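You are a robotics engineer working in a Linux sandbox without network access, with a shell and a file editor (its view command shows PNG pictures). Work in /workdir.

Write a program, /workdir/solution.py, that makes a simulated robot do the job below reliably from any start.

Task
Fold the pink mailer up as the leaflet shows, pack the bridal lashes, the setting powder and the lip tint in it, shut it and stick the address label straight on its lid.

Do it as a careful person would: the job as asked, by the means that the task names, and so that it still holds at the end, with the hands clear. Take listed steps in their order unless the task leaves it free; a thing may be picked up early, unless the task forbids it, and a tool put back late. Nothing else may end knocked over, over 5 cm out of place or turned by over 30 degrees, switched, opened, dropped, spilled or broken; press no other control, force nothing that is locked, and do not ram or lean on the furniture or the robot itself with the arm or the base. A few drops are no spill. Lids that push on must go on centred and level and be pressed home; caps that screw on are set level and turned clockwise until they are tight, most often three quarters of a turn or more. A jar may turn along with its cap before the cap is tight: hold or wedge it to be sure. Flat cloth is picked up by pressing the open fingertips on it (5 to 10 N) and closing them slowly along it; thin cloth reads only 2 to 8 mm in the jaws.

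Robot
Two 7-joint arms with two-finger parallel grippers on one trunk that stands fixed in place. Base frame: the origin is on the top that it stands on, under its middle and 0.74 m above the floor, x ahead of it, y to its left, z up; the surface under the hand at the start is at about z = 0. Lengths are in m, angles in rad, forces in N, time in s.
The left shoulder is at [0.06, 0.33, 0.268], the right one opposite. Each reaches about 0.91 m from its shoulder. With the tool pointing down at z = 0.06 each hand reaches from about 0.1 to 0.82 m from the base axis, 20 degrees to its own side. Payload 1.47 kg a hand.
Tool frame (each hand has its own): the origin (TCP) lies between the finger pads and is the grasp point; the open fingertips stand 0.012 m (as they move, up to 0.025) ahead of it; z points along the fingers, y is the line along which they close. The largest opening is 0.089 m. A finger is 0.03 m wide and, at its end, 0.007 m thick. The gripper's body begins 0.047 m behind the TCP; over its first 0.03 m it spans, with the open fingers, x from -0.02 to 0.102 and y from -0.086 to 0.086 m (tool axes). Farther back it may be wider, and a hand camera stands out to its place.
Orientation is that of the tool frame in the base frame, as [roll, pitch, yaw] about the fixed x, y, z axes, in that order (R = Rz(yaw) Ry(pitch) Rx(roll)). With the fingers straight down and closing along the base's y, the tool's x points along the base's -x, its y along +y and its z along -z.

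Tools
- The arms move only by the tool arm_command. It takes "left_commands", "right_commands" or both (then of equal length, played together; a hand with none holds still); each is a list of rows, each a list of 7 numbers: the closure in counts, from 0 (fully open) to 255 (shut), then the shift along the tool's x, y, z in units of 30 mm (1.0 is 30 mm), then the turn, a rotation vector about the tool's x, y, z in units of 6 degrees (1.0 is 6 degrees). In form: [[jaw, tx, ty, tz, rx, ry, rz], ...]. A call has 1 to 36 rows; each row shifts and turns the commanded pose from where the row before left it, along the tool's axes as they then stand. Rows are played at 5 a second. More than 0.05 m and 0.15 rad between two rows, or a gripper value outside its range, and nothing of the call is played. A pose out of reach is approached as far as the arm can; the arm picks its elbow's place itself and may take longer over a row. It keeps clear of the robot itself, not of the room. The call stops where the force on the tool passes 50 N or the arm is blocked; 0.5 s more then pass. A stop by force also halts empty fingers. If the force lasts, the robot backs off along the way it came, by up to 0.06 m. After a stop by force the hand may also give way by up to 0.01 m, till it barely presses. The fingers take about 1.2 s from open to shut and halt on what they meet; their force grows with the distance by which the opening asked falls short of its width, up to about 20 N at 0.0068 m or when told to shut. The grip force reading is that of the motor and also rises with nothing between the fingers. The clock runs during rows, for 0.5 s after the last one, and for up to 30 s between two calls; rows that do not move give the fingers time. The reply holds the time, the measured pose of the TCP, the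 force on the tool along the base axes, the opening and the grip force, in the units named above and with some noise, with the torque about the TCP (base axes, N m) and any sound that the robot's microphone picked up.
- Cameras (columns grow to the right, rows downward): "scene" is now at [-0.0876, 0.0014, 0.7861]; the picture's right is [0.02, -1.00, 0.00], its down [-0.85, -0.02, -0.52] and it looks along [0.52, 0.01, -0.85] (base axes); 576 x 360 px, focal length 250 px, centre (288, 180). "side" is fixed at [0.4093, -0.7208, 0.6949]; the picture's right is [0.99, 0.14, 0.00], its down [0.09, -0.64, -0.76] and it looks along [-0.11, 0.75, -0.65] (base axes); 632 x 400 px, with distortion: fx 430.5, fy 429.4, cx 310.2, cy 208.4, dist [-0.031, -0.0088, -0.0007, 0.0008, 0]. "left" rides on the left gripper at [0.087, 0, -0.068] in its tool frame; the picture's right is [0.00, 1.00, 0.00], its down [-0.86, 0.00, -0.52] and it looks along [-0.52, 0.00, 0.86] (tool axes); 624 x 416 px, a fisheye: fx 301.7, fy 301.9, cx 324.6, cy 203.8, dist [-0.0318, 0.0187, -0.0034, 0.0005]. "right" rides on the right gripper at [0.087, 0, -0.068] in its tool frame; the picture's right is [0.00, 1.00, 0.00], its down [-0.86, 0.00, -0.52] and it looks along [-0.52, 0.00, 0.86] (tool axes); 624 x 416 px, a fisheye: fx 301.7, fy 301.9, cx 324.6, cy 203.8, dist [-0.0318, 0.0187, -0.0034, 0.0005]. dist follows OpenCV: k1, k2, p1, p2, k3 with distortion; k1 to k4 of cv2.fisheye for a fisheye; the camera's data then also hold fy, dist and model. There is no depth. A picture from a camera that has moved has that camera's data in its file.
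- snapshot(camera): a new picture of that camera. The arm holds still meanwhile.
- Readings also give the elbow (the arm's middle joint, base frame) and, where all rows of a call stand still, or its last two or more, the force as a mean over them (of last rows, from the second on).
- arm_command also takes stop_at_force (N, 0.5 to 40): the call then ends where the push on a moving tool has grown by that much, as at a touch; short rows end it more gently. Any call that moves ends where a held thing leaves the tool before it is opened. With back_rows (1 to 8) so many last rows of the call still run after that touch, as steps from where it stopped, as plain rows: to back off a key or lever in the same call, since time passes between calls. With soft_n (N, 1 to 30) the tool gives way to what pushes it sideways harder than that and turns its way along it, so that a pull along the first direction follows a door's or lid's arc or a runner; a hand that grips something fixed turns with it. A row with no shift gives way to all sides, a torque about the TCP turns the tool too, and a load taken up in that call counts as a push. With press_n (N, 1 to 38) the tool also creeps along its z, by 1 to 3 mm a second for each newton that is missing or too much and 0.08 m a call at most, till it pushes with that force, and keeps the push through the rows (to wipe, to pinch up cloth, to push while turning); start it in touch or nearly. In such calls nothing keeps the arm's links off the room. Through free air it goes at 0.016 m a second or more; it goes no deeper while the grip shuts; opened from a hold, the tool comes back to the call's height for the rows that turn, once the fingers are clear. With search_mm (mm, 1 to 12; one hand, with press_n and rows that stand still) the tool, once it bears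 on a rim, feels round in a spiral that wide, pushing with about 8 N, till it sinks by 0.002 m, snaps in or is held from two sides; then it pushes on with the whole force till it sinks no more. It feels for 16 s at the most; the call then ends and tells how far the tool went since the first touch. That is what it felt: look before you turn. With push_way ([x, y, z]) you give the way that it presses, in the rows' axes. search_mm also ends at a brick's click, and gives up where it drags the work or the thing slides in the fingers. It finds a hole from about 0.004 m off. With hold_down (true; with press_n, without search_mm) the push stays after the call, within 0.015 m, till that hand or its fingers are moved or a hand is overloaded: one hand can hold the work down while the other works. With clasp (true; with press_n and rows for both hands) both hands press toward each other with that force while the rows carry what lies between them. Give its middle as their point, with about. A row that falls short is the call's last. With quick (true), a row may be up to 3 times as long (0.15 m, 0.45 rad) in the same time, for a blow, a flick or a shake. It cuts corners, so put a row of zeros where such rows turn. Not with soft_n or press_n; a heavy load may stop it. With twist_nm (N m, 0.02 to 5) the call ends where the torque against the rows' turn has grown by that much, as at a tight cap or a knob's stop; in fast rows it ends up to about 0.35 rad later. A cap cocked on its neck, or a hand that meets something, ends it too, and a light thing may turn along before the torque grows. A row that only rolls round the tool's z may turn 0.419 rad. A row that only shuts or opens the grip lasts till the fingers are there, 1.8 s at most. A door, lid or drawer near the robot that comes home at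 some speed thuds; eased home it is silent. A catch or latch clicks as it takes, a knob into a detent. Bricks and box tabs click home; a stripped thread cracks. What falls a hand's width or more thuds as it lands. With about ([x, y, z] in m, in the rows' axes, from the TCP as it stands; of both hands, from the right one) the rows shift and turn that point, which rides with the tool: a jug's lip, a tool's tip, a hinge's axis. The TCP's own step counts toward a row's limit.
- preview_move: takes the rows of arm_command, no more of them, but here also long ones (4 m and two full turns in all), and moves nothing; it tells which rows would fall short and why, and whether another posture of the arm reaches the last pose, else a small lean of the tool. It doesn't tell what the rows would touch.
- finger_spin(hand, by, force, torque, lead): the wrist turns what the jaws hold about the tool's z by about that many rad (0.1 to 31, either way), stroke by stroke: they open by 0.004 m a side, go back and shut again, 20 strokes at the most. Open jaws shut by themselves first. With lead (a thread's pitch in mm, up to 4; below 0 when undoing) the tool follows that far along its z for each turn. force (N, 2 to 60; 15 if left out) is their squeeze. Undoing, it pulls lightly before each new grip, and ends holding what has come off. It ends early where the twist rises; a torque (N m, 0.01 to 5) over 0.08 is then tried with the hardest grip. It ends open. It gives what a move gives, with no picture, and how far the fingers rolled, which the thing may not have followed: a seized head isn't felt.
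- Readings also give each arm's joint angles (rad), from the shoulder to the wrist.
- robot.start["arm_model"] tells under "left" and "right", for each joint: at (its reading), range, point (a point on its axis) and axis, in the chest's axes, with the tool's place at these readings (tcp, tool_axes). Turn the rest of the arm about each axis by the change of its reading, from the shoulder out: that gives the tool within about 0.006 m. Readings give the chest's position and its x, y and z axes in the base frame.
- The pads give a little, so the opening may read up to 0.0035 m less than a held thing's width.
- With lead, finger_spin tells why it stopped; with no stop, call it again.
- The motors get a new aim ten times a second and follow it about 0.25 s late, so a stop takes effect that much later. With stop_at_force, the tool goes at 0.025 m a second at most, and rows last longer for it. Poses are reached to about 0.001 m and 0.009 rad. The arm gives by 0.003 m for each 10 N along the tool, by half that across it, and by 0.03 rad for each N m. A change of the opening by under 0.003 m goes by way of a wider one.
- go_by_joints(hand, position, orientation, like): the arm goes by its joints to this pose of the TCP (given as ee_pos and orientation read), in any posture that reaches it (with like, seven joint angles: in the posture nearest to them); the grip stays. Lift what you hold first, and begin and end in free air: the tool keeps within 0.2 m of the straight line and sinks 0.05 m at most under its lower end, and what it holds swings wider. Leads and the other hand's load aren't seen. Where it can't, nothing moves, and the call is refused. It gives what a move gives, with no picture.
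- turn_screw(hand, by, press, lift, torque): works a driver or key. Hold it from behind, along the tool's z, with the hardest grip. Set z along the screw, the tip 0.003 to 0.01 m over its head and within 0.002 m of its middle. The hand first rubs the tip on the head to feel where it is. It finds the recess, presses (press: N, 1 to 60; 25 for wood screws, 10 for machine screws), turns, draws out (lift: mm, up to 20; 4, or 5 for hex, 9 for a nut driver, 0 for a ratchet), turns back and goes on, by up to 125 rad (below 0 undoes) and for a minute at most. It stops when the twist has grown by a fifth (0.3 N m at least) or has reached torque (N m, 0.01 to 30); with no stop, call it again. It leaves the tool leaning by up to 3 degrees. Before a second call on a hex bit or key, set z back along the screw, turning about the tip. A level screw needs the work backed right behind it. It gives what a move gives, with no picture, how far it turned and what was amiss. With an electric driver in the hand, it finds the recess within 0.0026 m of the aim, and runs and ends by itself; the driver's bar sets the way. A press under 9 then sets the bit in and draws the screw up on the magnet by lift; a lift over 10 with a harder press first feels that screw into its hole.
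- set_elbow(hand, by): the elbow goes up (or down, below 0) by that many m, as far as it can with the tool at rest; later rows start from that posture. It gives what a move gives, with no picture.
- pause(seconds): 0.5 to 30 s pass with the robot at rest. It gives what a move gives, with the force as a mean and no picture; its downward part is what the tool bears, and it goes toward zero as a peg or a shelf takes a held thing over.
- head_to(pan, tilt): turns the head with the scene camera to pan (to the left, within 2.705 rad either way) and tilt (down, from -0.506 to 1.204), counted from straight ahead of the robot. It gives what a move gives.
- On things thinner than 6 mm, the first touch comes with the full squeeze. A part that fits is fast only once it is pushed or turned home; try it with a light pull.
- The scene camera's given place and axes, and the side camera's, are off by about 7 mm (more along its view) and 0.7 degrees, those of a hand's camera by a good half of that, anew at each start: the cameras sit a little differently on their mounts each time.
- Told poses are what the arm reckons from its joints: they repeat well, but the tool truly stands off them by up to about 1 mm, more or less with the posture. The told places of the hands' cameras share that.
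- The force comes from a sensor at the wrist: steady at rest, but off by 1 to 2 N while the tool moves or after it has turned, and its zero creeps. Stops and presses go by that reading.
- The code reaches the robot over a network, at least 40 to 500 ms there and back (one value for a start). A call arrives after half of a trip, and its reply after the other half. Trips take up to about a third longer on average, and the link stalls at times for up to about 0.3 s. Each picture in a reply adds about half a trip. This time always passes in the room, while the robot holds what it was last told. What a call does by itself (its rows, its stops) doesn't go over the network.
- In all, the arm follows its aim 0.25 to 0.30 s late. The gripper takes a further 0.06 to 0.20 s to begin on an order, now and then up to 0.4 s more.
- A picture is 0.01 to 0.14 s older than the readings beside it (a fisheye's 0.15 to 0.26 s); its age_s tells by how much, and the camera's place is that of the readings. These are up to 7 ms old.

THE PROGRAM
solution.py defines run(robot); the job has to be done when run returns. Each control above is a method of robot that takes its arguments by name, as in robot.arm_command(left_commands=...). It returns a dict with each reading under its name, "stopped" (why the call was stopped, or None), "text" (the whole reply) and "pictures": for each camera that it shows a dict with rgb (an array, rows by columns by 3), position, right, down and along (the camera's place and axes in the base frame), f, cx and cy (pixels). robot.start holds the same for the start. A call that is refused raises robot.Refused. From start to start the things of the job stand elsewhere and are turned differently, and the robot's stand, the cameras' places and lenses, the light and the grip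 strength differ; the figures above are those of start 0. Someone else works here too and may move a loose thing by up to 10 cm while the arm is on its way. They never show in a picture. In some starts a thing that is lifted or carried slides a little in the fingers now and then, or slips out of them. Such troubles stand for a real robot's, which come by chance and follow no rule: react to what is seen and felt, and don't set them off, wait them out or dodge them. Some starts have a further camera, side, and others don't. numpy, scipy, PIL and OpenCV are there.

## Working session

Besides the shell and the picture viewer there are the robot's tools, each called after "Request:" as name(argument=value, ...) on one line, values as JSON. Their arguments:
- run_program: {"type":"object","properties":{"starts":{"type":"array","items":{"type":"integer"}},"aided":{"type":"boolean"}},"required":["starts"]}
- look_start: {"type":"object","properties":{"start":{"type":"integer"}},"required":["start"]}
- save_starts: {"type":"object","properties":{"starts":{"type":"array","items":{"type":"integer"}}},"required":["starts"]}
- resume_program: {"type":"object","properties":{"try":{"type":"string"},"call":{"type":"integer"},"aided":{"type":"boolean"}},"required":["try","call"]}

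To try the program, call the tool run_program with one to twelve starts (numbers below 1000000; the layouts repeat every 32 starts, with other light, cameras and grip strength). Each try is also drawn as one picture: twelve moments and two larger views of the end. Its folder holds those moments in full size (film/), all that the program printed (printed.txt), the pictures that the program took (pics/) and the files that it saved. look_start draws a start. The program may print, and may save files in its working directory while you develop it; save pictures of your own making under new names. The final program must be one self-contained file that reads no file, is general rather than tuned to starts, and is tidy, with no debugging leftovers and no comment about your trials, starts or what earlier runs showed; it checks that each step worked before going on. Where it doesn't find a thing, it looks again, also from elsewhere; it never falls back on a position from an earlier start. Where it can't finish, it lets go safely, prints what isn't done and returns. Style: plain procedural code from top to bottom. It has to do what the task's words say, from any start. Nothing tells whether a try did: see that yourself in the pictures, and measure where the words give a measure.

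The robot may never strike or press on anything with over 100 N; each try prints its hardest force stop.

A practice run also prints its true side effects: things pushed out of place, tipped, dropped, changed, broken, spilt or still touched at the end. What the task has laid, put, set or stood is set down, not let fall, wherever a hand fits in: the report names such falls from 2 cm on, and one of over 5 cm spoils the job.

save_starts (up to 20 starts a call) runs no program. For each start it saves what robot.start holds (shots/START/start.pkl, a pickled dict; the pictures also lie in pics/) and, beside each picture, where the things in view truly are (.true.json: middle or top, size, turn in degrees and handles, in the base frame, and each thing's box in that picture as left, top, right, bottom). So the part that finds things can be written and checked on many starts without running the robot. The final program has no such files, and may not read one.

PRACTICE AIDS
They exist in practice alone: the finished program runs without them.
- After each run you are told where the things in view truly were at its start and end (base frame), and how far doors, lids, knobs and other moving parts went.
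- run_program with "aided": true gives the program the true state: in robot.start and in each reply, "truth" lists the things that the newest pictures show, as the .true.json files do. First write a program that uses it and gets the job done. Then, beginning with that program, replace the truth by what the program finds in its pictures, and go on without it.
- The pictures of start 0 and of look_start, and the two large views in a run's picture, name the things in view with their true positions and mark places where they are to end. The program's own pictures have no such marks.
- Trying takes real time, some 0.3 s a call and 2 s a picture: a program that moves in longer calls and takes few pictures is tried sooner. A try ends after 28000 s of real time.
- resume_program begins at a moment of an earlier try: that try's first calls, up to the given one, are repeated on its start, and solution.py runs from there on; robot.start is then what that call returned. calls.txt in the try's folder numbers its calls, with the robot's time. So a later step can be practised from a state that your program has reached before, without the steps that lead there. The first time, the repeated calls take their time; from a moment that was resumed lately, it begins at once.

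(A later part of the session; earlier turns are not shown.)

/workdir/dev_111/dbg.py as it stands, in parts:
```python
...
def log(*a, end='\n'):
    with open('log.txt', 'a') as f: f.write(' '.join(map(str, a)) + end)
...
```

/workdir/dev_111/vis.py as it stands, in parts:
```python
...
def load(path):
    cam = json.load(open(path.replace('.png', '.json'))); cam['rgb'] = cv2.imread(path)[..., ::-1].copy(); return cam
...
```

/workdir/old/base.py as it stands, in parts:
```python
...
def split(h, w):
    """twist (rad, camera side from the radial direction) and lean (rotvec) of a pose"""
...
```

```bash
cd /workdir && cat dev/dbg.py tmp/j.py; ls runs/111_start136/pics | sed -n '690,720p' | tr '\n' ' '
```

```text
import sys, pickle, traceback, time, zlib, base64
np.set_printoptions(suppress=True, precision=1, linewidth=170)
T = {}; FRESH = set(); STATES = []; LOG = []; RESUME = None; STOP = None; SPY = ()
def log(*a, end='\n'):
    with open('log.txt', 'a') as f: f.write(' '.join(map(str, a)) + end)
def fm(v, d=1): return ','.join(f'{round(float(x), d) + 0:g}' for x in v)
def short(n): return ''.join(w[0] for w in n.split())
def where_from(k=4):
    f = sys._getframe(1); names = []
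    while f:
        if f.f_code.co_name not in ('play', 'move', 'expect', 'call', 'nudge', 'attempt', 'run'): names.append(f'{f.f_code.co_name}:{f.f_lineno}')
        f = f.f_back
    return ' '.join(names[:k])
def take(r):
    for t in r.get('truth') or []:
        n = t['name'].replace('pink mailer ', ''); T[n] = t; FRESH.add(n)
class Proxy:
    def __init__(s, r): s.r = r; s.start = r.start; s.Refused = r.Refused
    def __getattr__(s, n):
        def call(**k):
            try: r = getattr(s.r, n)(**k)
            except s.Refused as e: log('  REFUSED', n, e, where_from()); raise
            if n != 'snapshot': FRESH.clear()
            take(r)
            if n == 'set_elbow': log('  elbow', f"t{r['time_s']:.0f}", k['hand'], fm(np.degrees(S['reply'][k['hand'] + '_joint angles']), 0), '->', fm(np.degrees(r[k['hand'] + '_joint angles']), 0), [l[:150] for l in r['text'].split('\n') if 'elbow' in l and '_elbow:' not in l])
            odd = [l for l in r.get('text', '').split('\n') if any(w in l for w in ('out of reach', 'limit', 'blocked', 'heard', 'stopped in')) and 'stop_at_force' not in k and n != 'set_elbow']
            if odd: log(f"   ! t{r.get('time_s', 0):.0f}", ' | '.join(odd).replace('; the commanded pose is now the measured one', '')[:200], where_from(2))
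            return r
        return call
def snap(*cams):
    for c in cams:
        if c in CAMS: S['robot'].snapshot(camera=c)
def tip(h, spot=TIP):
    p, R = pose(h); return to_mailer(p + R @ np.array(spot, float))
NAMES = {'front wall': 'front', 'back wall': 'back', 'lid': 'lid', 'tuck flap': 'tuck',
         **{f'{w} {a}': (b, s) for w, s in (('left', -1), ('right', 1)) for a, b in (('front ear', 'front ear'), ('back ear', 'back ear'), ('outer wall', 'outer'), ('wall top', 'top'), ('inner wall', 'inner'), ('lid wing', 'wing'))}}
def state():
    s = ' '.join(f"{short(n)}={T[n]['now']:.0f}/{M[k]:.0f}" for n, k in NAMES.items() if n in FRESH and (abs(T[n]['now'] - M[k]) > 3.5 or isinstance(k, str) and abs(M[k]) > 3))
    if 'pink mailer' in FRESH:
        m = T['pink mailer']; s += f" d={fm(to_mailer(1000 * np.array(m['centre']))[:2])},{wrap(m['yaw'] - M['yaw']):.1f}" + (f" tilt={m['tilt']}" if m['tilt'] else '')
    return s
def check(tag='', hands=HANDS):
    log(f"  {tag} t{S['reply']['time_s']:.0f}", *[f"{h[0].upper()}({fm(tip(h), 0)})F({fm(force(h) @ mailer_axes(), 0)})o{opening(h):.1f}" for h in hands], state())
_locate, _expect, _attempt, _play, _run, _find, _bare, _plan, _survey = locate, expect, attempt, play, run, find, bareness, plan, survey
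def bareness(v):
    S['bare'] = _bare(v); return S['bare']
def locate(*c, **k):
    t = time.process_time(); before = dict(M)
    try: _locate(*c, **k)
    finally:
        log(f"  loc t{S['reply']['time_s']:.0f} ({fm([M['x'], M['y'], M['yaw']], 0)})", state(), f"b{100 * S['bare']:.1f} {time.process_time() - t:.0f}s")
        LOG.append(dict(kind='loc', t=S['reply']['time_s'], before=before, after=dict(M), creases=c, truth={n: T[n] for n in FRESH}))
def find(views, name, top, near=None):
    r = _find(views, name, top, near)
    log('  find', name[:6], r and (fm([*r[0][:2], r[1]], 0), name in T and fm([*(r[0] - 1000 * np.array(T[name]['centre']))[:2], wrap(r[1] - T[name]['yaw'], 90), T[name]['tilt']])))
    return r
_line = label_line
def label_line(*a):
    r = _line(*a); t = T.get(LABEL)
    log('  line', fm(r), t and (fm([*to_mailer(1000 * np.array(t['centre'])), wrap(t['yaw'] - M['yaw'], 180), t['tilt']]), t['foot_top_z']), state()); return r
def expect(c, trouble):
    if not c: log('  FAIL', trouble, where_from(2)); snap('scene', 'side'); check('at fail')
    _expect(c, trouble)
def attempt(aim, *a):
    if STOP and aim.startswith(STOP): snap('scene', 'side'); check('stop'); raise KeyboardInterrupt
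    log(f"# {aim} t{S['reply']['time_s']:.1f}")
    STATES.append((aim, S['reply']['time_s'], zlib.compress(pickle.dumps(({k: (np.float16(np.minimum(v, 90)) if k == 'room' else v) for k, v in S.items() if k not in ('robot', 'reply', 'reviewed')}, dict(M))))))
    return _attempt(aim, *a)
SLOW = ()
def play(ways, step=45.0, **options):
    if not options and where_from(1).split(':')[0] in SLOW and len(ways) == 1 and len(*ways.values()) > 1:
        (h, way), = ways.items()
        for w in way:
            if not _play({h: [w]}, step): return False
            snap('side' if 'side' in CAMS else 'scene', partner(h)); check(where_from(1), (h,))
        return True
    before = {h: (S['aim'][h], list(S['reply'][h + '_joint angles'])) for h in ways}
    ok = _play(ways, step, **options); at_ = where_from()
    for h, way in ways.items():
        LOG.append(dict(kind='play', hand=h, q0=before[h][1], q1=list(S['reply'][h + '_joint angles']), ok=ok, t=S['reply']['time_s'], F=force(h), at=at_, tip=tip(h), opening=opening(h),
                        path=[before[h][0]] + way))
    if any(n + ':' in at_ for n in SPY): snap('side' if 'side' in CAMS else 'scene'); check(at_.split()[0])
    return ok
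def survey():
    if not RESUME: return _survey()
    s, m = pickle.loads(zlib.decompress(base64.b64decode(RESUME[1]))); S.update(s); S['room'] = S['room'].astype(float); M.update(m)
def plan():
    if RESUME: yaw, M['yaw'] = M['yaw'], (90 if np.isfinite(S['edge']) else -90)
    steps = _plan()
    if RESUME: M['yaw'] = yaw
    while RESUME and not steps[0][0].startswith(RESUME[0]): steps.pop(0)
    return steps
def run(robot):
    global CAMS
    take(robot.start); CAMS = list(robot.start['pictures']) if not RESUME else RESUME[2]
    robot = Proxy(robot)
    if 'left_ee_pos' not in robot.start: robot.start = robot.pause(seconds=0.5)
    try: _run(robot)
    except KeyboardInterrupt: pass
    except Exception: log(traceback.format_exc()); raise
    finally: pickle.dump((LOG, STATES), open('log.pkl', 'wb'))
import sys,pickle,numpy as np
L=pickle.load(open(f'runs/{sys.argv[1]}/log.pkl','rb')); L=L[0] if isinstance(L,tuple) else L
a,b=map(float,sys.argv[2:4])
f=lambda v,d=0:','.join(f'{round(float(x),d)+0:g}' for x in v)
for e in L:
    if a<=e['t']<=b and 'hand' in e: print(f"{e['t']:.0f}",e['hand'][0],' '.join(str(e['at']).split('<mod')[0].split()[:2]),'' if e['ok'] else 'STOP','tip',f(e.get('tip',[]),1),'F',f(e['F']),'q',f(np.degrees(e['q1'])),'o%.1f'%e.get('opening',0))
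```

```bash
cd /workdir && python3 tmp/p.py 2 1.5 111_start136:658-660:scene,side; grep -n "find" runs/111_start136/log.txt | tail -14
```

```text
2 (600, 1896, 3)
6:  find settin ('191,489,178', '5.2,1.3,-0.1,0')
47:  find settin None
48:  find settin ('187,494,90', '0.5,5.6,2,0')
49:  find settin ('188,498,90', '2.1,9.7,2,0')
50:  find settin None
54:  find bridal ('31,498,88', '1.3,3.9,-0.2,0')
55:  find bridal ('60,487,84', '2.5,5.6,-0.6,0')
56:  find bridal ('60,486,85', '2.6,5.4,-0.3,0')
62:  find bridal ('82,483,84', '1.8,3.3,-0.1,0')
63:  find bridal ('83,485,84', '3.2,4.7,0.4,0')
69:  find bridal ('107,484,84', '0.4,3.3,-0.5,0')
70:  find bridal ('109,487,85', '2.1,5.6,-0.1,0')
76:  find bridal ('132,486,85', '1.9,3,0.5,0')
77:  find bridal ('133,489,85', '3.3,6.4,0.2,0')
```

View /workdir/tmp/o.png

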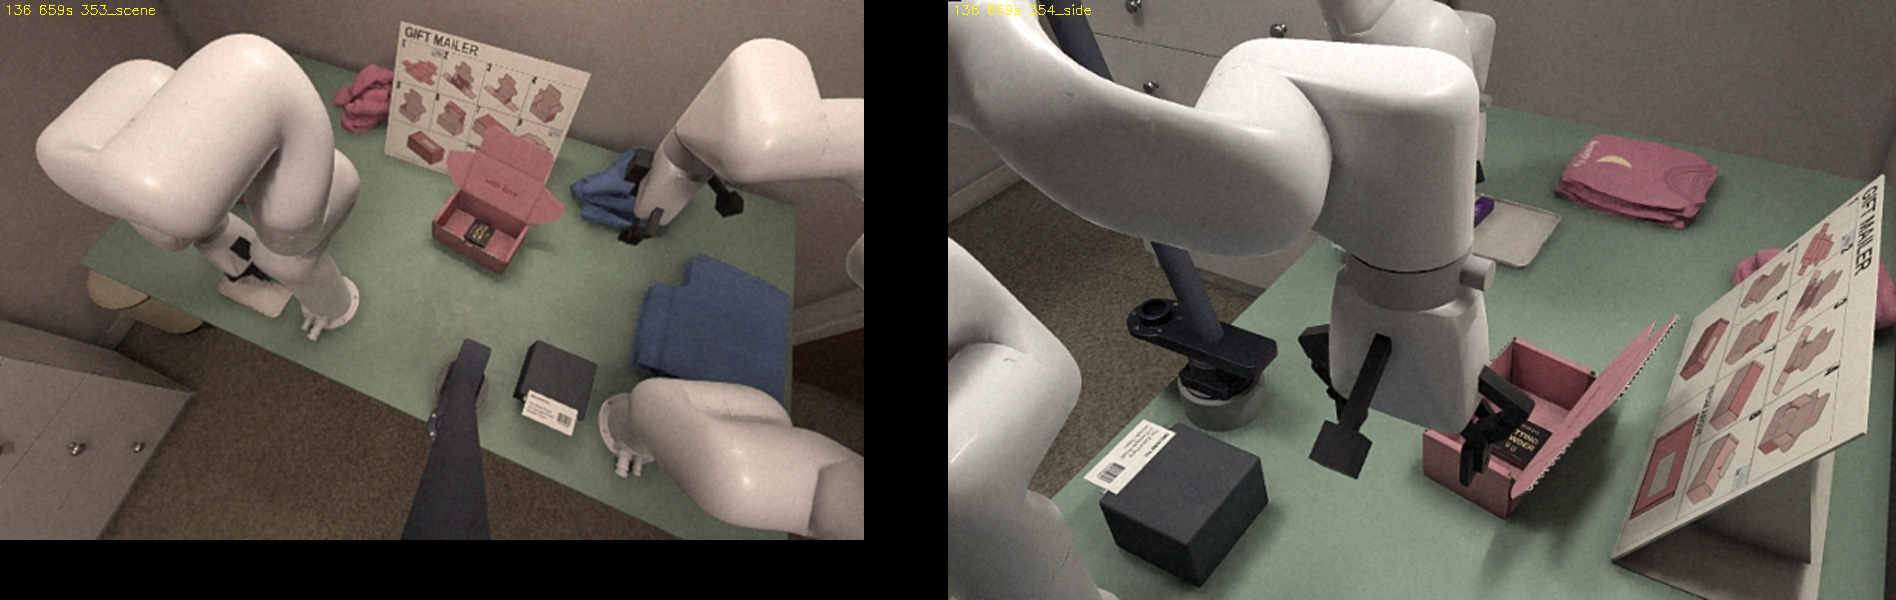

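```bash
cd /workdir && python3 tmp/j.py 111_start102 1040 1150 | cut -c1-160; grep -n "elbow t1[01]" runs/111_start102/log.txt | cut -c1-160 | head; echo; cat > tmp/t4.py <<'E'
import glob,pickle,numpy as np,sys
f=lambda v,d=0:','.join(f'{round(float(x),d)+0:g}' for x in v)
for d in sorted(glob.glob('runs/109_*')+glob.glob('runs/11[01]_*')):
    try: L=pickle.load(open(d+'/log.pkl','rb'))[0]
    except: continue
    for e in L:
        if e['kind']=='play' and e['at'].startswith('slide') and 'present_lid' in e['at']:
            p=e['path']; 
            from scipy.spatial.transform import Rotation as R
            tw=np.degrees(np.unwrap([np.arctan2(w[1][1,0],w[1][0,0]) for w in p]))
            if abs(tw[-1]-tw[0])>70: print(d[5:],e['hand'][0],'' if e['ok'] else 'STOP',f(p[0][0][:2]),'>',f(p[len(p)//2][0][:2]),'>',f(p[-1][0][:2]),'turn',f([tw[-1]-tw[0]]),'q',f(np.degrees(e['q0'])),'>',f(np.degrees(e['q1'])))
E
python3 tmp/t4.py
```

```text
1041 l close_lid:1335  tip 15.5,-73.6,132.8 F 1,2,1 q 20,-24,53,149,17,36,151 o0.0
1045 l close_lid:1336  tip 16.6,-56.9,76.2 F 1,2,1 q 6,-13,64,151,6,23,158 o0.0
1047 l close_lid:1337  tip 16.3,-9.5,137 F 1,2,1 q 13,-10,44,138,16,44,137 o0.0
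1049 l close_lid:1338  tip 15.5,-39.3,71.9 F 1,2,2 q 13,-3,49,145,11,30,144 o0.0
1054 l let_up:329 close_lid:1340  tip 16.1,-39.2,101.7 F 1,2,1 q 15,-9,47,144,17,36,140 o0.0
1057 l close_lid:1341  tip 15.4,72.1,112 F 0,2,1 q 8,5,42,131,3,40,138 o0.0
1060 l travel:293 park:597  tip -249.9,3.6,235.2 F 1,2,1 q 4,-48,15,149,12,79,102 o88.9
1062 r let_up:329 close_lid:1343  tip 102,3.4,74.5 F 0,0,-1 q 122,-30,-82,142,152,-32,-30 o69.8
1064 r travel:293 park:597  tip 250,-3.4,234.7 F 1,1,0 q 92,-38,-50,132,151,-76,-33 o88.9
1083 l travel:293 present_lid:1382  tip -123.4,0.1,35.3 F 0,3,1 q 48,-8,-3,158,-1,30,-44 o50.0
1083 r travel:293 present_lid:1382  tip 123.7,-1.6,35.1 F 1,1,0 q 161,-24,-111,137,144,-40,-12 o50.0
1085 l both:1375 present_lid:1383  tip -109.7,-0.7,35.2 F 1,6,2 q 49,-6,-1,156,0,30,-42 o50.0
1085 r both:1375 present_lid:1383  tip 109.4,0.2,34.9 F 0,-3,1 q 164,-27,-110,135,140,-43,-7 o50.0
1089 l slide:759 present_lid:1384 STOP tip -48.5,-138.2,34.6 F -3,4,1 q 49,-10,26,159,9,30,58 o50.0
1089 r slide:759 present_lid:1384 STOP tip -0.7,78.3,36.1 F 4,0,2 q 175,-84,-88,108,96,-89,-61 o50.0
1095 l withdraw:1465  tip -110.6,2,35.4 F 1,4,1 q 50,-6,-3,157,-1,30,-42 o50.0
1095 r withdraw:1465  tip 109.6,-2.9,33.8 F 0,-1,0 q 155,-57,-91,142,112,-64,20 o50.0
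1096 l withdraw:1472  tip -112.2,2.8,86.2 F 0,2,1 q 49,-16,-3,154,-1,41,-41 o50.0
1098 r withdraw:1472  tip 108.7,-4.9,83.4 F 1,1,0 q 151,-56,-82,139,118,-70,17 o50.0
1099 l travel:293 park:597 STOP tip -112.4,1.9,218.7 F 1,2,1 q 51,-28,-3,141,-2,67,-40 o50.0
1107 l travel:293 park:597  tip -249.8,2.4,235.2 F 1,2,1 q 3,-49,16,149,13,79,101 o88.9
1111 r travel:293 park:597  tip 250.5,-4.7,234.5 F 1,1,0 q 108,-54,-51,135,141,-86,-15 o88.9
1131 l travel:293 present_lid:1382  tip -123.1,1.1,35.7 F 1,2,1 q 76,-10,-33,158,-10,31,-37 o50.0
1131 r travel:293 present_lid:1382  tip 122.8,-1,34 F 0,1,0 q 161,-25,-110,137,142,-41,-10 o50.0
1132 l both:1375 present_lid:1383  tip -109.3,-0.5,34.1 F 0,5,3 q 77,-8,-32,157,-8,30,-36 o50.0
1132 r both:1375 present_lid:1383  tip 109.7,-0.1,35.2 F 2,-2,1 q 164,-29,-108,135,138,-44,-5 o50.0
1136 l slide:759 present_lid:1384 STOP tip -57.8,-136.4,33.4 F -1,4,2 q 75,-11,-2,162,-2,29,60 o50.0
1136 r slide:759 present_lid:1384 STOP tip 4.4,75.7,34.8 F 4,0,2 q 175,-85,-88,109,96,-91,-58 o50.0
1142 l withdraw:1465  tip -110,2.1,34.2 F 1,5,1 q 76,-7,-31,156,-7,30,-38 o50.0
1142 r withdraw:1465  tip 109.9,-2.2,34.4 F 0,-2,0 q 155,-60,-90,141,110,-67,21 o50.0
1143 l withdraw:1472  tip -111,3.9,84.3 F 1,2,1 q 77,-17,-32,154,-13,42,-33 o50.0
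1145 r withdraw:1472  tip 109.6,-3.4,84.2 F 1,1,0 q 152,-60,-81,139,116,-73,19 o50.0
1146 l travel:293 park:597 STOP tip -111.1,3.3,218.2 F 1,2,1 q 76,-31,-25,140,-13,69,-31 o50.0
94:  elbow t1066 right 92,-38,-50,132,151,-76,-33 -> 59,-22,-33,130,167,-69,-58 []
104:  elbow t1113 right 108,-54,-51,135,141,-86,-15 -> 59,-23,-33,131,167,-69,-57 []
113:  elbow t1159 right 108,-53,-52,135,141,-85,-16 -> 56,-21,-31,130,168,-69,-59 []

109_start39 l  296,145 > 196,94 > 224,-14 turn 120 q 62,-14,-27,163,-13,30,-39 > 54,2,10,147,-1,31,99
109_start39 r  312,-72 > 391,-1 > 404,107 turn 120 q 23,-2,23,151,1,31,130 > 24,33,32,106,-23,47,33
109_start48 l  307,60 > 163,55 > 209,-42 turn 125 q 66,-1,-19,150,-1,31,-41 > 58,5,11,143,-2,32,105
109_start48 r  308,-157 > 352,-52 > 386,84 turn 125 q 21,-12,15,162,6,30,120 > 27,27,26,114,-17,43,28
109_start51 l  299,77 > 133,80 > 183,-15 turn 130 q 84,-5,-38,154,-6,30,-37 > 67,-1,3,150,1,30,112
109_start51 r  308,-140 > 333,-3 > 343,132 turn 130 q 12,-12,27,161,10,30,118 > 24,33,38,110,-28,46,34
109_start61 l  284,97 > 158,5 > 176,-93 turn 120 q 73,-10,-28,159,-10,30,-38 > 82,11,-8,135,3,34,101
109_start61 r  278,-120 > 343,-108 > 366,10 turn 120 q 2,-17,46,162,23,32,118 > 8,18,40,130,-19,37,34
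109_start73 l  315,50 > 186,25 > 179,-91 turn 125 q 102,2,-54,148,3,31,-50 > 106,13,-31,135,11,35,96
109_start73 r  293,-166 > 362,-102 > 369,15 turn 125 q -5,-21,46,165,28,34,111 > -1,23,50,128,-27,40,39
110_start103 l  312,111 > 183,79 > 232,-29 turn 120 q 49,-6,-9,156,-2,30,-43 > 38,5,25,143,-3,32,102
110_start103 r  330,-105 > 379,-13 > 410,95 turn 120 q 32,-3,7,153,1,30,124 > 31,30,21,108,-14,44,25
110_start104 l  298,120 > 180,36 > 201,-72 turn 120 q 46,-10,-5,160,-2,30,-41 > 46,10,24,138,-7,34,112
110_start104 r  320,-96 > 378,-53 > 377,55 turn 120 q 17,-4,25,153,3,30,124 > 20,24,32,120,-19,41,28
110_start105 l  318,62 > 190,25 > 187,-92 turn 125 q 90,0,-43,149,0,31,-48 > 96,12,-22,134,8,35,98
110_start105 r  302,-154 > 369,-97 > 373,19 turn 125 q 11,-14,27,163,13,31,121 > 17,18,32,128,-16,38,29
110_start107 l  246,62 > 152,-33 > 148,-79 turn 125 q 59,-8,-4,158,-1,30,-34 > 69,8,8,139,-2,33,114
110_start107 r  247,-155 > 341,-140 > 325,46 turn 125 q 7,-28,45,170,34,37,109 > 15,18,40,130,-20,37,34
110_start112 l  286,88 > 184,41 > 212,-55 turn 125 q 54,-7,-8,157,-2,30,-40 > 49,7,19,140,-4,33,108
110_start112 r  292,-129 > 375,-62 > 386,74 turn 125 q 19,-12,24,161,9,30,123 > 23,27,30,115,-19,43,28
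110_start114 l  289,126 > 155,86 > 163,40 turn 145 q 52,-12,-11,162,-5,30,-46 > 36,-13,37,161,16,31,113
110_start114 r  285,-91 > 358,9 > 290,215 turn 145 q 16,-8,32,157,8,30,132 > 35,43,40,96,-33,54,33
110_start115 l  290,92 > 145,74 > 163,3 turn 135 q 73,-8,-28,157,-7,30,-36 > 57,-5,16,155,4,30,118
110_start115 r  302,-125 > 347,-7 > 308,164 turn 135 q 35,-9,5,159,2,30,126 > 45,30,20,107,-14,44,24
110_start125 l  273,102 > 155,-16 > 177,-94 turn 115 q 67,-11,-21,161,-9,30,-36 > 75,11,0,135,0,34,101
110_start125 r  277,-115 > 335,-137 > 372,1 turn 115 q 11,-14,37,162,17,31,122 > 18,15,28,131,-13,36,30
111_start102 l STOP 286,84 > 163,59 > 199,-47 turn 125 q 49,-6,-1,156,0,30,-42 > 49,-10,26,159,9,30,58
111_start102 r STOP 288,-133 > 351,-48 > 376,79 turn 125 q 164,-27,-110,135,140,-43,-7 > 175,-84,-88,108,96,-89,-61
111_start102 l STOP 287,87 > 159,54 > 186,-42 turn 130 q 77,-8,-32,157,-8,30,-36 > 75,-11,-2,162,-2,29,60
111_start102 r STOP 289,-130 > 357,-36 > 350,100 turn 130 q 164,-29,-108,135,138,-44,-5 > 175,-85,-88,109,96,-91,-58
111_start102 l STOP 284,93 > 161,47 > 207,-49 turn 125 q 77,-9,-32,158,-10,30,-36 > 74,-6,1,156,0,30,71
111_start102 r STOP 286,-124 > 350,-59 > 383,78 turn 125 q 165,-29,-109,135,138,-44,-4 > 175,-83,-89,109,96,-89,-66
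111_start102 l STOP 282,95 > 154,61 > 191,-44 turn 130 q 74,-10,-30,158,-10,30,-36 > 74,-14,-2,164,0,30,52
111_start102 r STOP 284,-122 > 352,-29 > 356,97 turn 130 q 165,-29,-109,135,138,-43,-3 > 175,-80,-91,110,99,-86,-53
111_start119 l  234,83 > 145,-50 > 156,-78 turn 120 q 74,-13,-21,162,-9,30,-23 > 83,8,-6,139,2,33,111
111_start119 r  254,-133 > 343,-140 > 333,48 turn 120 q 14,-21,37,167,23,33,113 > 23,17,31,129,-15,37,30
111_start135 l  301,143 > 200,93 > 211,-3 turn 125 q 57,-13,-21,162,-9,30,-43 > 46,-1,20,150,1,31,103
111_start135 r  312,-74 > 393,-5 > 382,131 turn 125 q 24,-2,22,152,1,30,132 > 27,35,32,104,-24,48,33
111_start137 l  320,86 > 183,28 > 181,-89 turn 125 q 63,-2,-20,152,-1,31,-50 > 72,10,2,135,0,34,105
111_start137 r  307,-131 > 364,-92 > 366,24 turn 125 q 16,-10,25,160,9,30,126 > 21,17,28,128,-14,37,28
111_start139 l  240,90 > 140,-51 > 167,-89 turn 120 q 59,-13,-6,163,-3,30,-30 > 67,10,8,136,-2,34,111
111_start139 r  255,-126 > 335,-146 > 347,33 turn 120 q 10,-21,42,165,25,33,114 > 19,17,33,129,-15,37,28
111_start144 l  290,87 > 187,31 > 213,-55 turn 125 q 50,-6,-4,156,-1,30,-42 > 48,8,20,140,-5,33,108
111_start144 r  293,-130 > 376,-75 > 389,72 turn 125 q 27,-12,14,162,5,30,126 > 30,25,22,116,-14,41,24
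111_start146 l  277,156 > 156,104 > 159,44 turn 140 q 67,-20,-33,167,-21,32,-37 > 55,-13,17,162,8,30,115
111_start146 r  279,-61 > 360,31 > 297,211 turn 140 q 35,-4,16,154,2,30,139 > 43,39,29,96,-23,51,30
111_start157 l  277,99 > 162,16 > 181,-93 turn 120 q 73,-11,-28,160,-10,30,-37 > 78,11,-4,135,2,34,102
111_start157 r  274,-118 > 349,-95 > 370,13 turn 120 q 5,-17,43,162,22,32,120 > 10,19,38,129,-19,38,33
```

```bash
cd /workdir && sed -n '/fold one wing/,$p' runs/111_start147/log.txt | cut -c1-200 | head -30; python3 tmp/p.py 3 0.8 111_start147:870-915:left,right,scene,side
```

```text
# fold one wing t813.5
  loc t821 (337,86,-100) tf=6/4 lwt=94/90 d=0.1,0.1,-0.5 b0.4 0s
  room fold_wing:1275 337,86,-100 -60 -> 277,66,-75 12,15
  loc t837 (279,68,-75) fw=90/90 bw=85/86 lwt=94/90 liw=85/90 d=0.7,0.2,0.5 b1.5 0s
  loc t839 (279,67,-74) fw=90/90 bw=85/86 lwt=94/90 liw=85/90 d=0.1,0.3,0.2 b0.7 0s
  loc t861 (278,66,-74) fw=90/90 bw=88/86 lwt=94/90 liw=85/90 d=-0.4,1.1,-0.4 b0.8 0s
# fold the other wing t861.0
  elbow t867 right -3,-50,27,147,21,81,101 -> 9,-46,18,147,13,78,109 []
  loc t870 (278,66,-75) tf=6/4 lwt=94/90 liw=85/90 d=-1.1,1.2,0.9 b1.7 0s
  room fold_wing:1275 278,66,-75 -29 -> 268,46,-85 12,5
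  loc t882 (268,44,-85) fw=90/90 bw=88/86 l=-31/-27 lwt=94/90 liw=85/90 d=-2.5,-0.2,0.0 b0.7 0s
  loc t884 (268,45,-85) fw=90/90 bw=88/86 lwt=94/90 liw=85/90 d=-2.4,0.1,0.1 b0.7 0s
  FAIL the wing was not caught fold_wing:1284 <module>:74
  at fail t897 L(-1,-52,39)F(0,0,1)o2.9 R(149,57,119)F(0,0,0)o72.0 fw=89/90 bw=90/86 lwt=94/90 liw=85/90 rlw=100/0 d=-13.5,0,0.1 tilt=1
  loc t907 (268,45,-85) l=-29/-28 tf=5/4 lwt=94/90 liw=85/90 rlw=100/0 d=-14.5,0.1,0.1 b9.2 5s
  loc t913 (268,45,-85) l=-29/-28 tf=5/4 lwt=94/90 liw=85/90 rlw=100/0 d=-14.5,0.1,0.1 b9.1 6s
  loc t920 (268,45,-85) l=-29/-28 tf=5/4 lwt=94/90 liw=85/90 rlw=100/0 d=-14.5,0.1,0.1 b9.1 5s
# clear the hands t919.9
16 (1998, 1518, 3)
```

View /workdir/tmp/o.png

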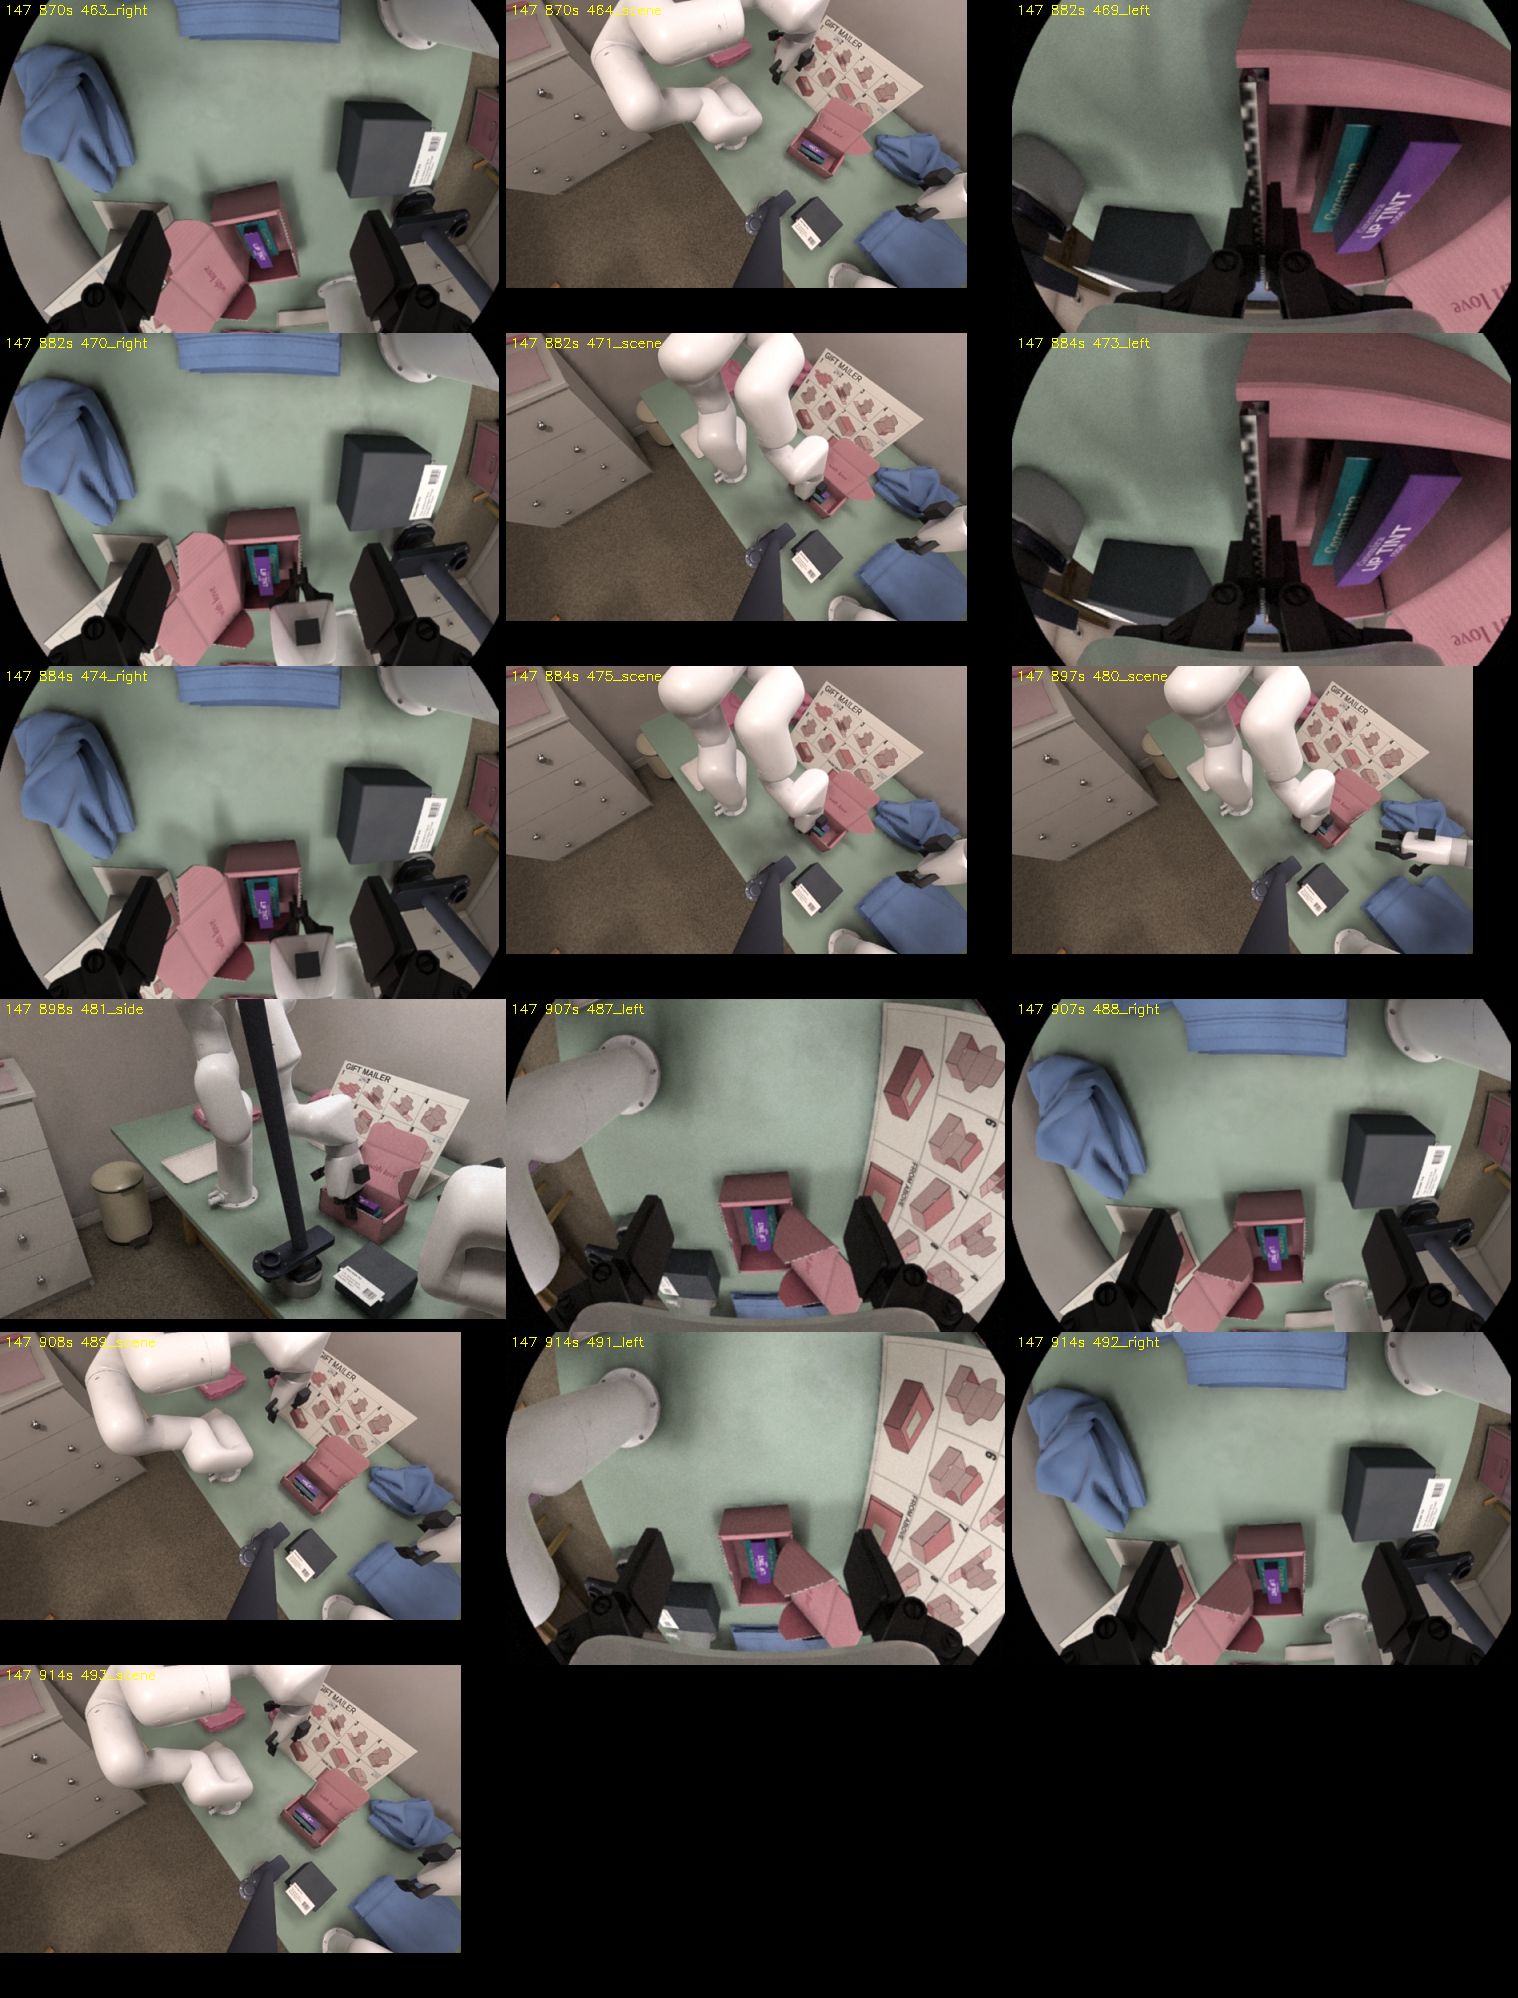

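```bash
cd /workdir && diff -rq dev dev_111 | grep -v pycache; cat > tmp/t5.py <<'E'
import glob,pickle,numpy as np,sys
f=lambda v,d=0:','.join(f'{round(float(x),d)+0:g}' for x in v)
for d in sorted(glob.glob('runs/09[79]_*')+glob.glob('runs/10[19]_*')+glob.glob('runs/11[01]_*')):
    try: L=pickle.load(open(d+'/log.pkl','rb'))[0]
    except: continue
    for e in L:
        if e['kind']=='play':
            a,b=np.degrees(e['q0']),np.degrees(e['q1'])
            if (a[5]<0)!=(b[5]<0): print(d[5:],f"{e['t']:.0f}",e['hand'][0],' '.join(e['at'].split()[:3]),f(a),'>',f(b))
E
python3 tmp/t5.py | cut -c1-170 | tail -40; python3 tmp/j.py 111_start147 884 900 | cut -c1-160
```

```text
110_start125 494 l fold_ears:1030 make_side:1119 <module>:74 137,-36,-112,146,38,10,67 > 175,-96,-90,135,58,-94,38
110_start125 532 l fold_ears:1030 make_side:1119 <module>:74 41,23,-32,131,71,56,36 > 79,18,-27,136,141,-1,-1
110_start125 538 l fold_ears:1032 make_side:1119 <module>:74 79,18,-28,136,141,-1,-1 > 35,8,-21,147,66,41,40
110_start125 843 l bend_tuck:1277 <module>:74 _run_code:88 15,-6,14,126,20,61,97 > 66,-2,-30,162,1,-22,105
110_start125 852 l bend_tuck:1280 <module>:74 _run_code:88 66,-2,-30,161,1,-22,105 > 35,-20,4,157,18,11,95
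111_start102 435 l fold_ears:1050 make_side:1144 <module>:74 40,10,-20,147,94,35,38 > 86,28,-25,125,134,-14,36
111_start102 442 l fold_ears:1052 make_side:1144 <module>:74 86,28,-25,125,134,-14,36 > 38,1,-5,156,99,23,42
111_start102 588 r fold_ears:1050 make_side:1144 <module>:74 24,17,-11,136,62,51,37 > 72,12,-21,140,165,-1,-34
111_start102 595 r fold_ears:1052 make_side:1144 <module>:74 72,12,-21,140,166,0,-34 > 30,4,-12,151,62,41,38
111_start102 980 r bend_tuck:1303 <module>:74 _run_code:88 39,-2,-7,123,18,61,98 > 137,-3,-96,158,10,-19,98
111_start119 606 l fold_ears:1050 make_side:1144 <module>:74 23,17,-13,136,64,50,37 > 72,13,-23,139,161,-1,-28
111_start119 613 l fold_ears:1052 make_side:1144 <module>:74 72,13,-23,139,161,-1,-28 > 31,5,-16,151,63,41,38
111_start119 948 l bend_tuck:1303 <module>:74 _run_code:88 -12,-9,19,130,21,62,92 > 73,-13,-52,167,26,-24,80
111_start119 957 l bend_tuck:1306 <module>:74 _run_code:88 73,-13,-52,167,26,-24,80 > 0,-28,20,161,41,17,76
111_start135 524 r fold_ears:1050 make_side:1144 <module>:74 57,25,-33,129,81,51,43 > 83,26,-16,130,95,-8,59
111_start135 531 r fold_ears:1052 make_side:1144 <module>:74 83,26,-16,130,95,-8,59 > 58,12,-24,143,80,36,46
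111_start135 810 r bend_tuck:1303 <module>:74 _run_code:88 34,15,6,102,16,64,100 > 19,14,33,141,30,-17,77
111_start135 819 r bend_tuck:1306 <module>:74 _run_code:88 19,14,33,141,30,-16,77 > 41,-1,6,139,18,11,93
111_start136 518 r fold_ears:1050 make_side:1144 <module>:74 60,25,-34,130,84,49,45 > 97,29,-30,132,78,-3,82
111_start136 524 r fold_ears:1052 make_side:1144 <module>:74 96,29,-30,132,78,-3,82 > 65,13,-29,143,84,35,47
111_start137 921 l bend_tuck:1303 <module>:74 _run_code:88 58,12,-20,105,22,66,96 > 3,19,56,136,64,-22,43
111_start137 932 l bend_tuck:1306 <module>:74 _run_code:88 2,19,56,136,63,-22,43 > 41,-3,6,140,16,11,95
111_start139 531 l fold_ears:1050 make_side:1144 <module>:74 23,20,-13,132,61,53,37 > 65,12,-15,140,151,0,-21
111_start139 537 l fold_ears:1052 make_side:1144 <module>:74 65,12,-15,140,151,0,-21 > 23,7,-9,148,59,43,38
111_start139 810 l bend_tuck:1303 <module>:74 _run_code:88 -9,-8,19,129,21,62,94 > 67,-8,-45,165,21,-22,88
111_start139 819 l bend_tuck:1306 <module>:74 _run_code:88 68,-8,-45,165,20,-22,88 > 1,-26,22,159,39,16,80
111_start144 616 r fold_ears:1050 make_side:1144 <module>:74 22,19,-5,134,67,46,41 > 83,20,-25,132,149,-4,-5
111_start144 623 r fold_ears:1052 make_side:1144 <module>:74 83,20,-25,132,149,-4,-6 > 13,7,11,149,67,36,44
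111_start144 927 r bend_tuck:1303 <module>:74 _run_code:88 18,0,14,120,18,61,98 > 74,1,-38,157,-6,-21,112
111_start144 936 r bend_tuck:1306 <module>:74 _run_code:88 74,1,-38,158,-6,-21,112 > 41,-16,-1,154,12,10,99
111_start146 546 r fold_ears:1050 make_side:1144 <module>:74 9,19,15,134,74,33,46 > 36,30,31,128,89,-29,59
111_start146 552 r fold_ears:1052 make_side:1144 <module>:74 36,30,31,128,88,-29,59 > 16,10,17,146,80,26,48
111_start146 847 r bend_tuck:1303 <module>:74 _run_code:88 34,0,-3,120,18,62,98 > 100,6,-70,155,-28,-21,132
111_start146 856 r bend_tuck:1306 <module>:74 _run_code:88 101,6,-71,155,-28,-21,132 > 49,-15,-11,153,4,9,105
111_start147 546 r fold_ears:1050 make_side:1144 <module>:74 62,24,-37,132,85,50,43 > 89,26,-21,132,88,-8,70
111_start147 552 r fold_ears:1052 make_side:1144 <module>:74 89,26,-22,133,86,-7,72 > 69,12,-34,145,84,36,46
111_start157 599 l fold_ears:1050 make_side:1144 <module>:74 21,20,-11,131,64,50,39 > 69,17,-19,134,146,-2,-10
111_start157 606 l fold_ears:1052 make_side:1144 <module>:74 70,17,-19,134,146,-2,-10 > 25,8,-10,147,64,41,41
111_start157 922 l bend_tuck:1303 <module>:74 _run_code:88 36,-2,-6,123,18,61,96 > 122,-9,-78,159,28,-22,80
111_start157 932 l bend_tuck:1306 <module>:74 _run_code:88 122,-9,-78,159,28,-22,80 > 42,-19,-4,157,11,11,99
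887 r travel:293 fold_wing:1278  tip 186.8,127.2,75.1 F 0,0,0 q 30,18,-27,128,55,74,63 o56.0
891 r fold_wing:1279  tip 58.9,73,110.1 F -2,-2,5 q 41,7,-17,137,63,63,75 o5.5
897 r fold_wing:1282  tip 149.2,57.3,119.1 F 0,0,0 q 33,-1,-23,143,52,68,72 o72.0
899 l withdraw:1472  tip -11.2,-51.7,87.7 F 0,0,1 q 32,-34,32,170,53,31,114 o23.9
```

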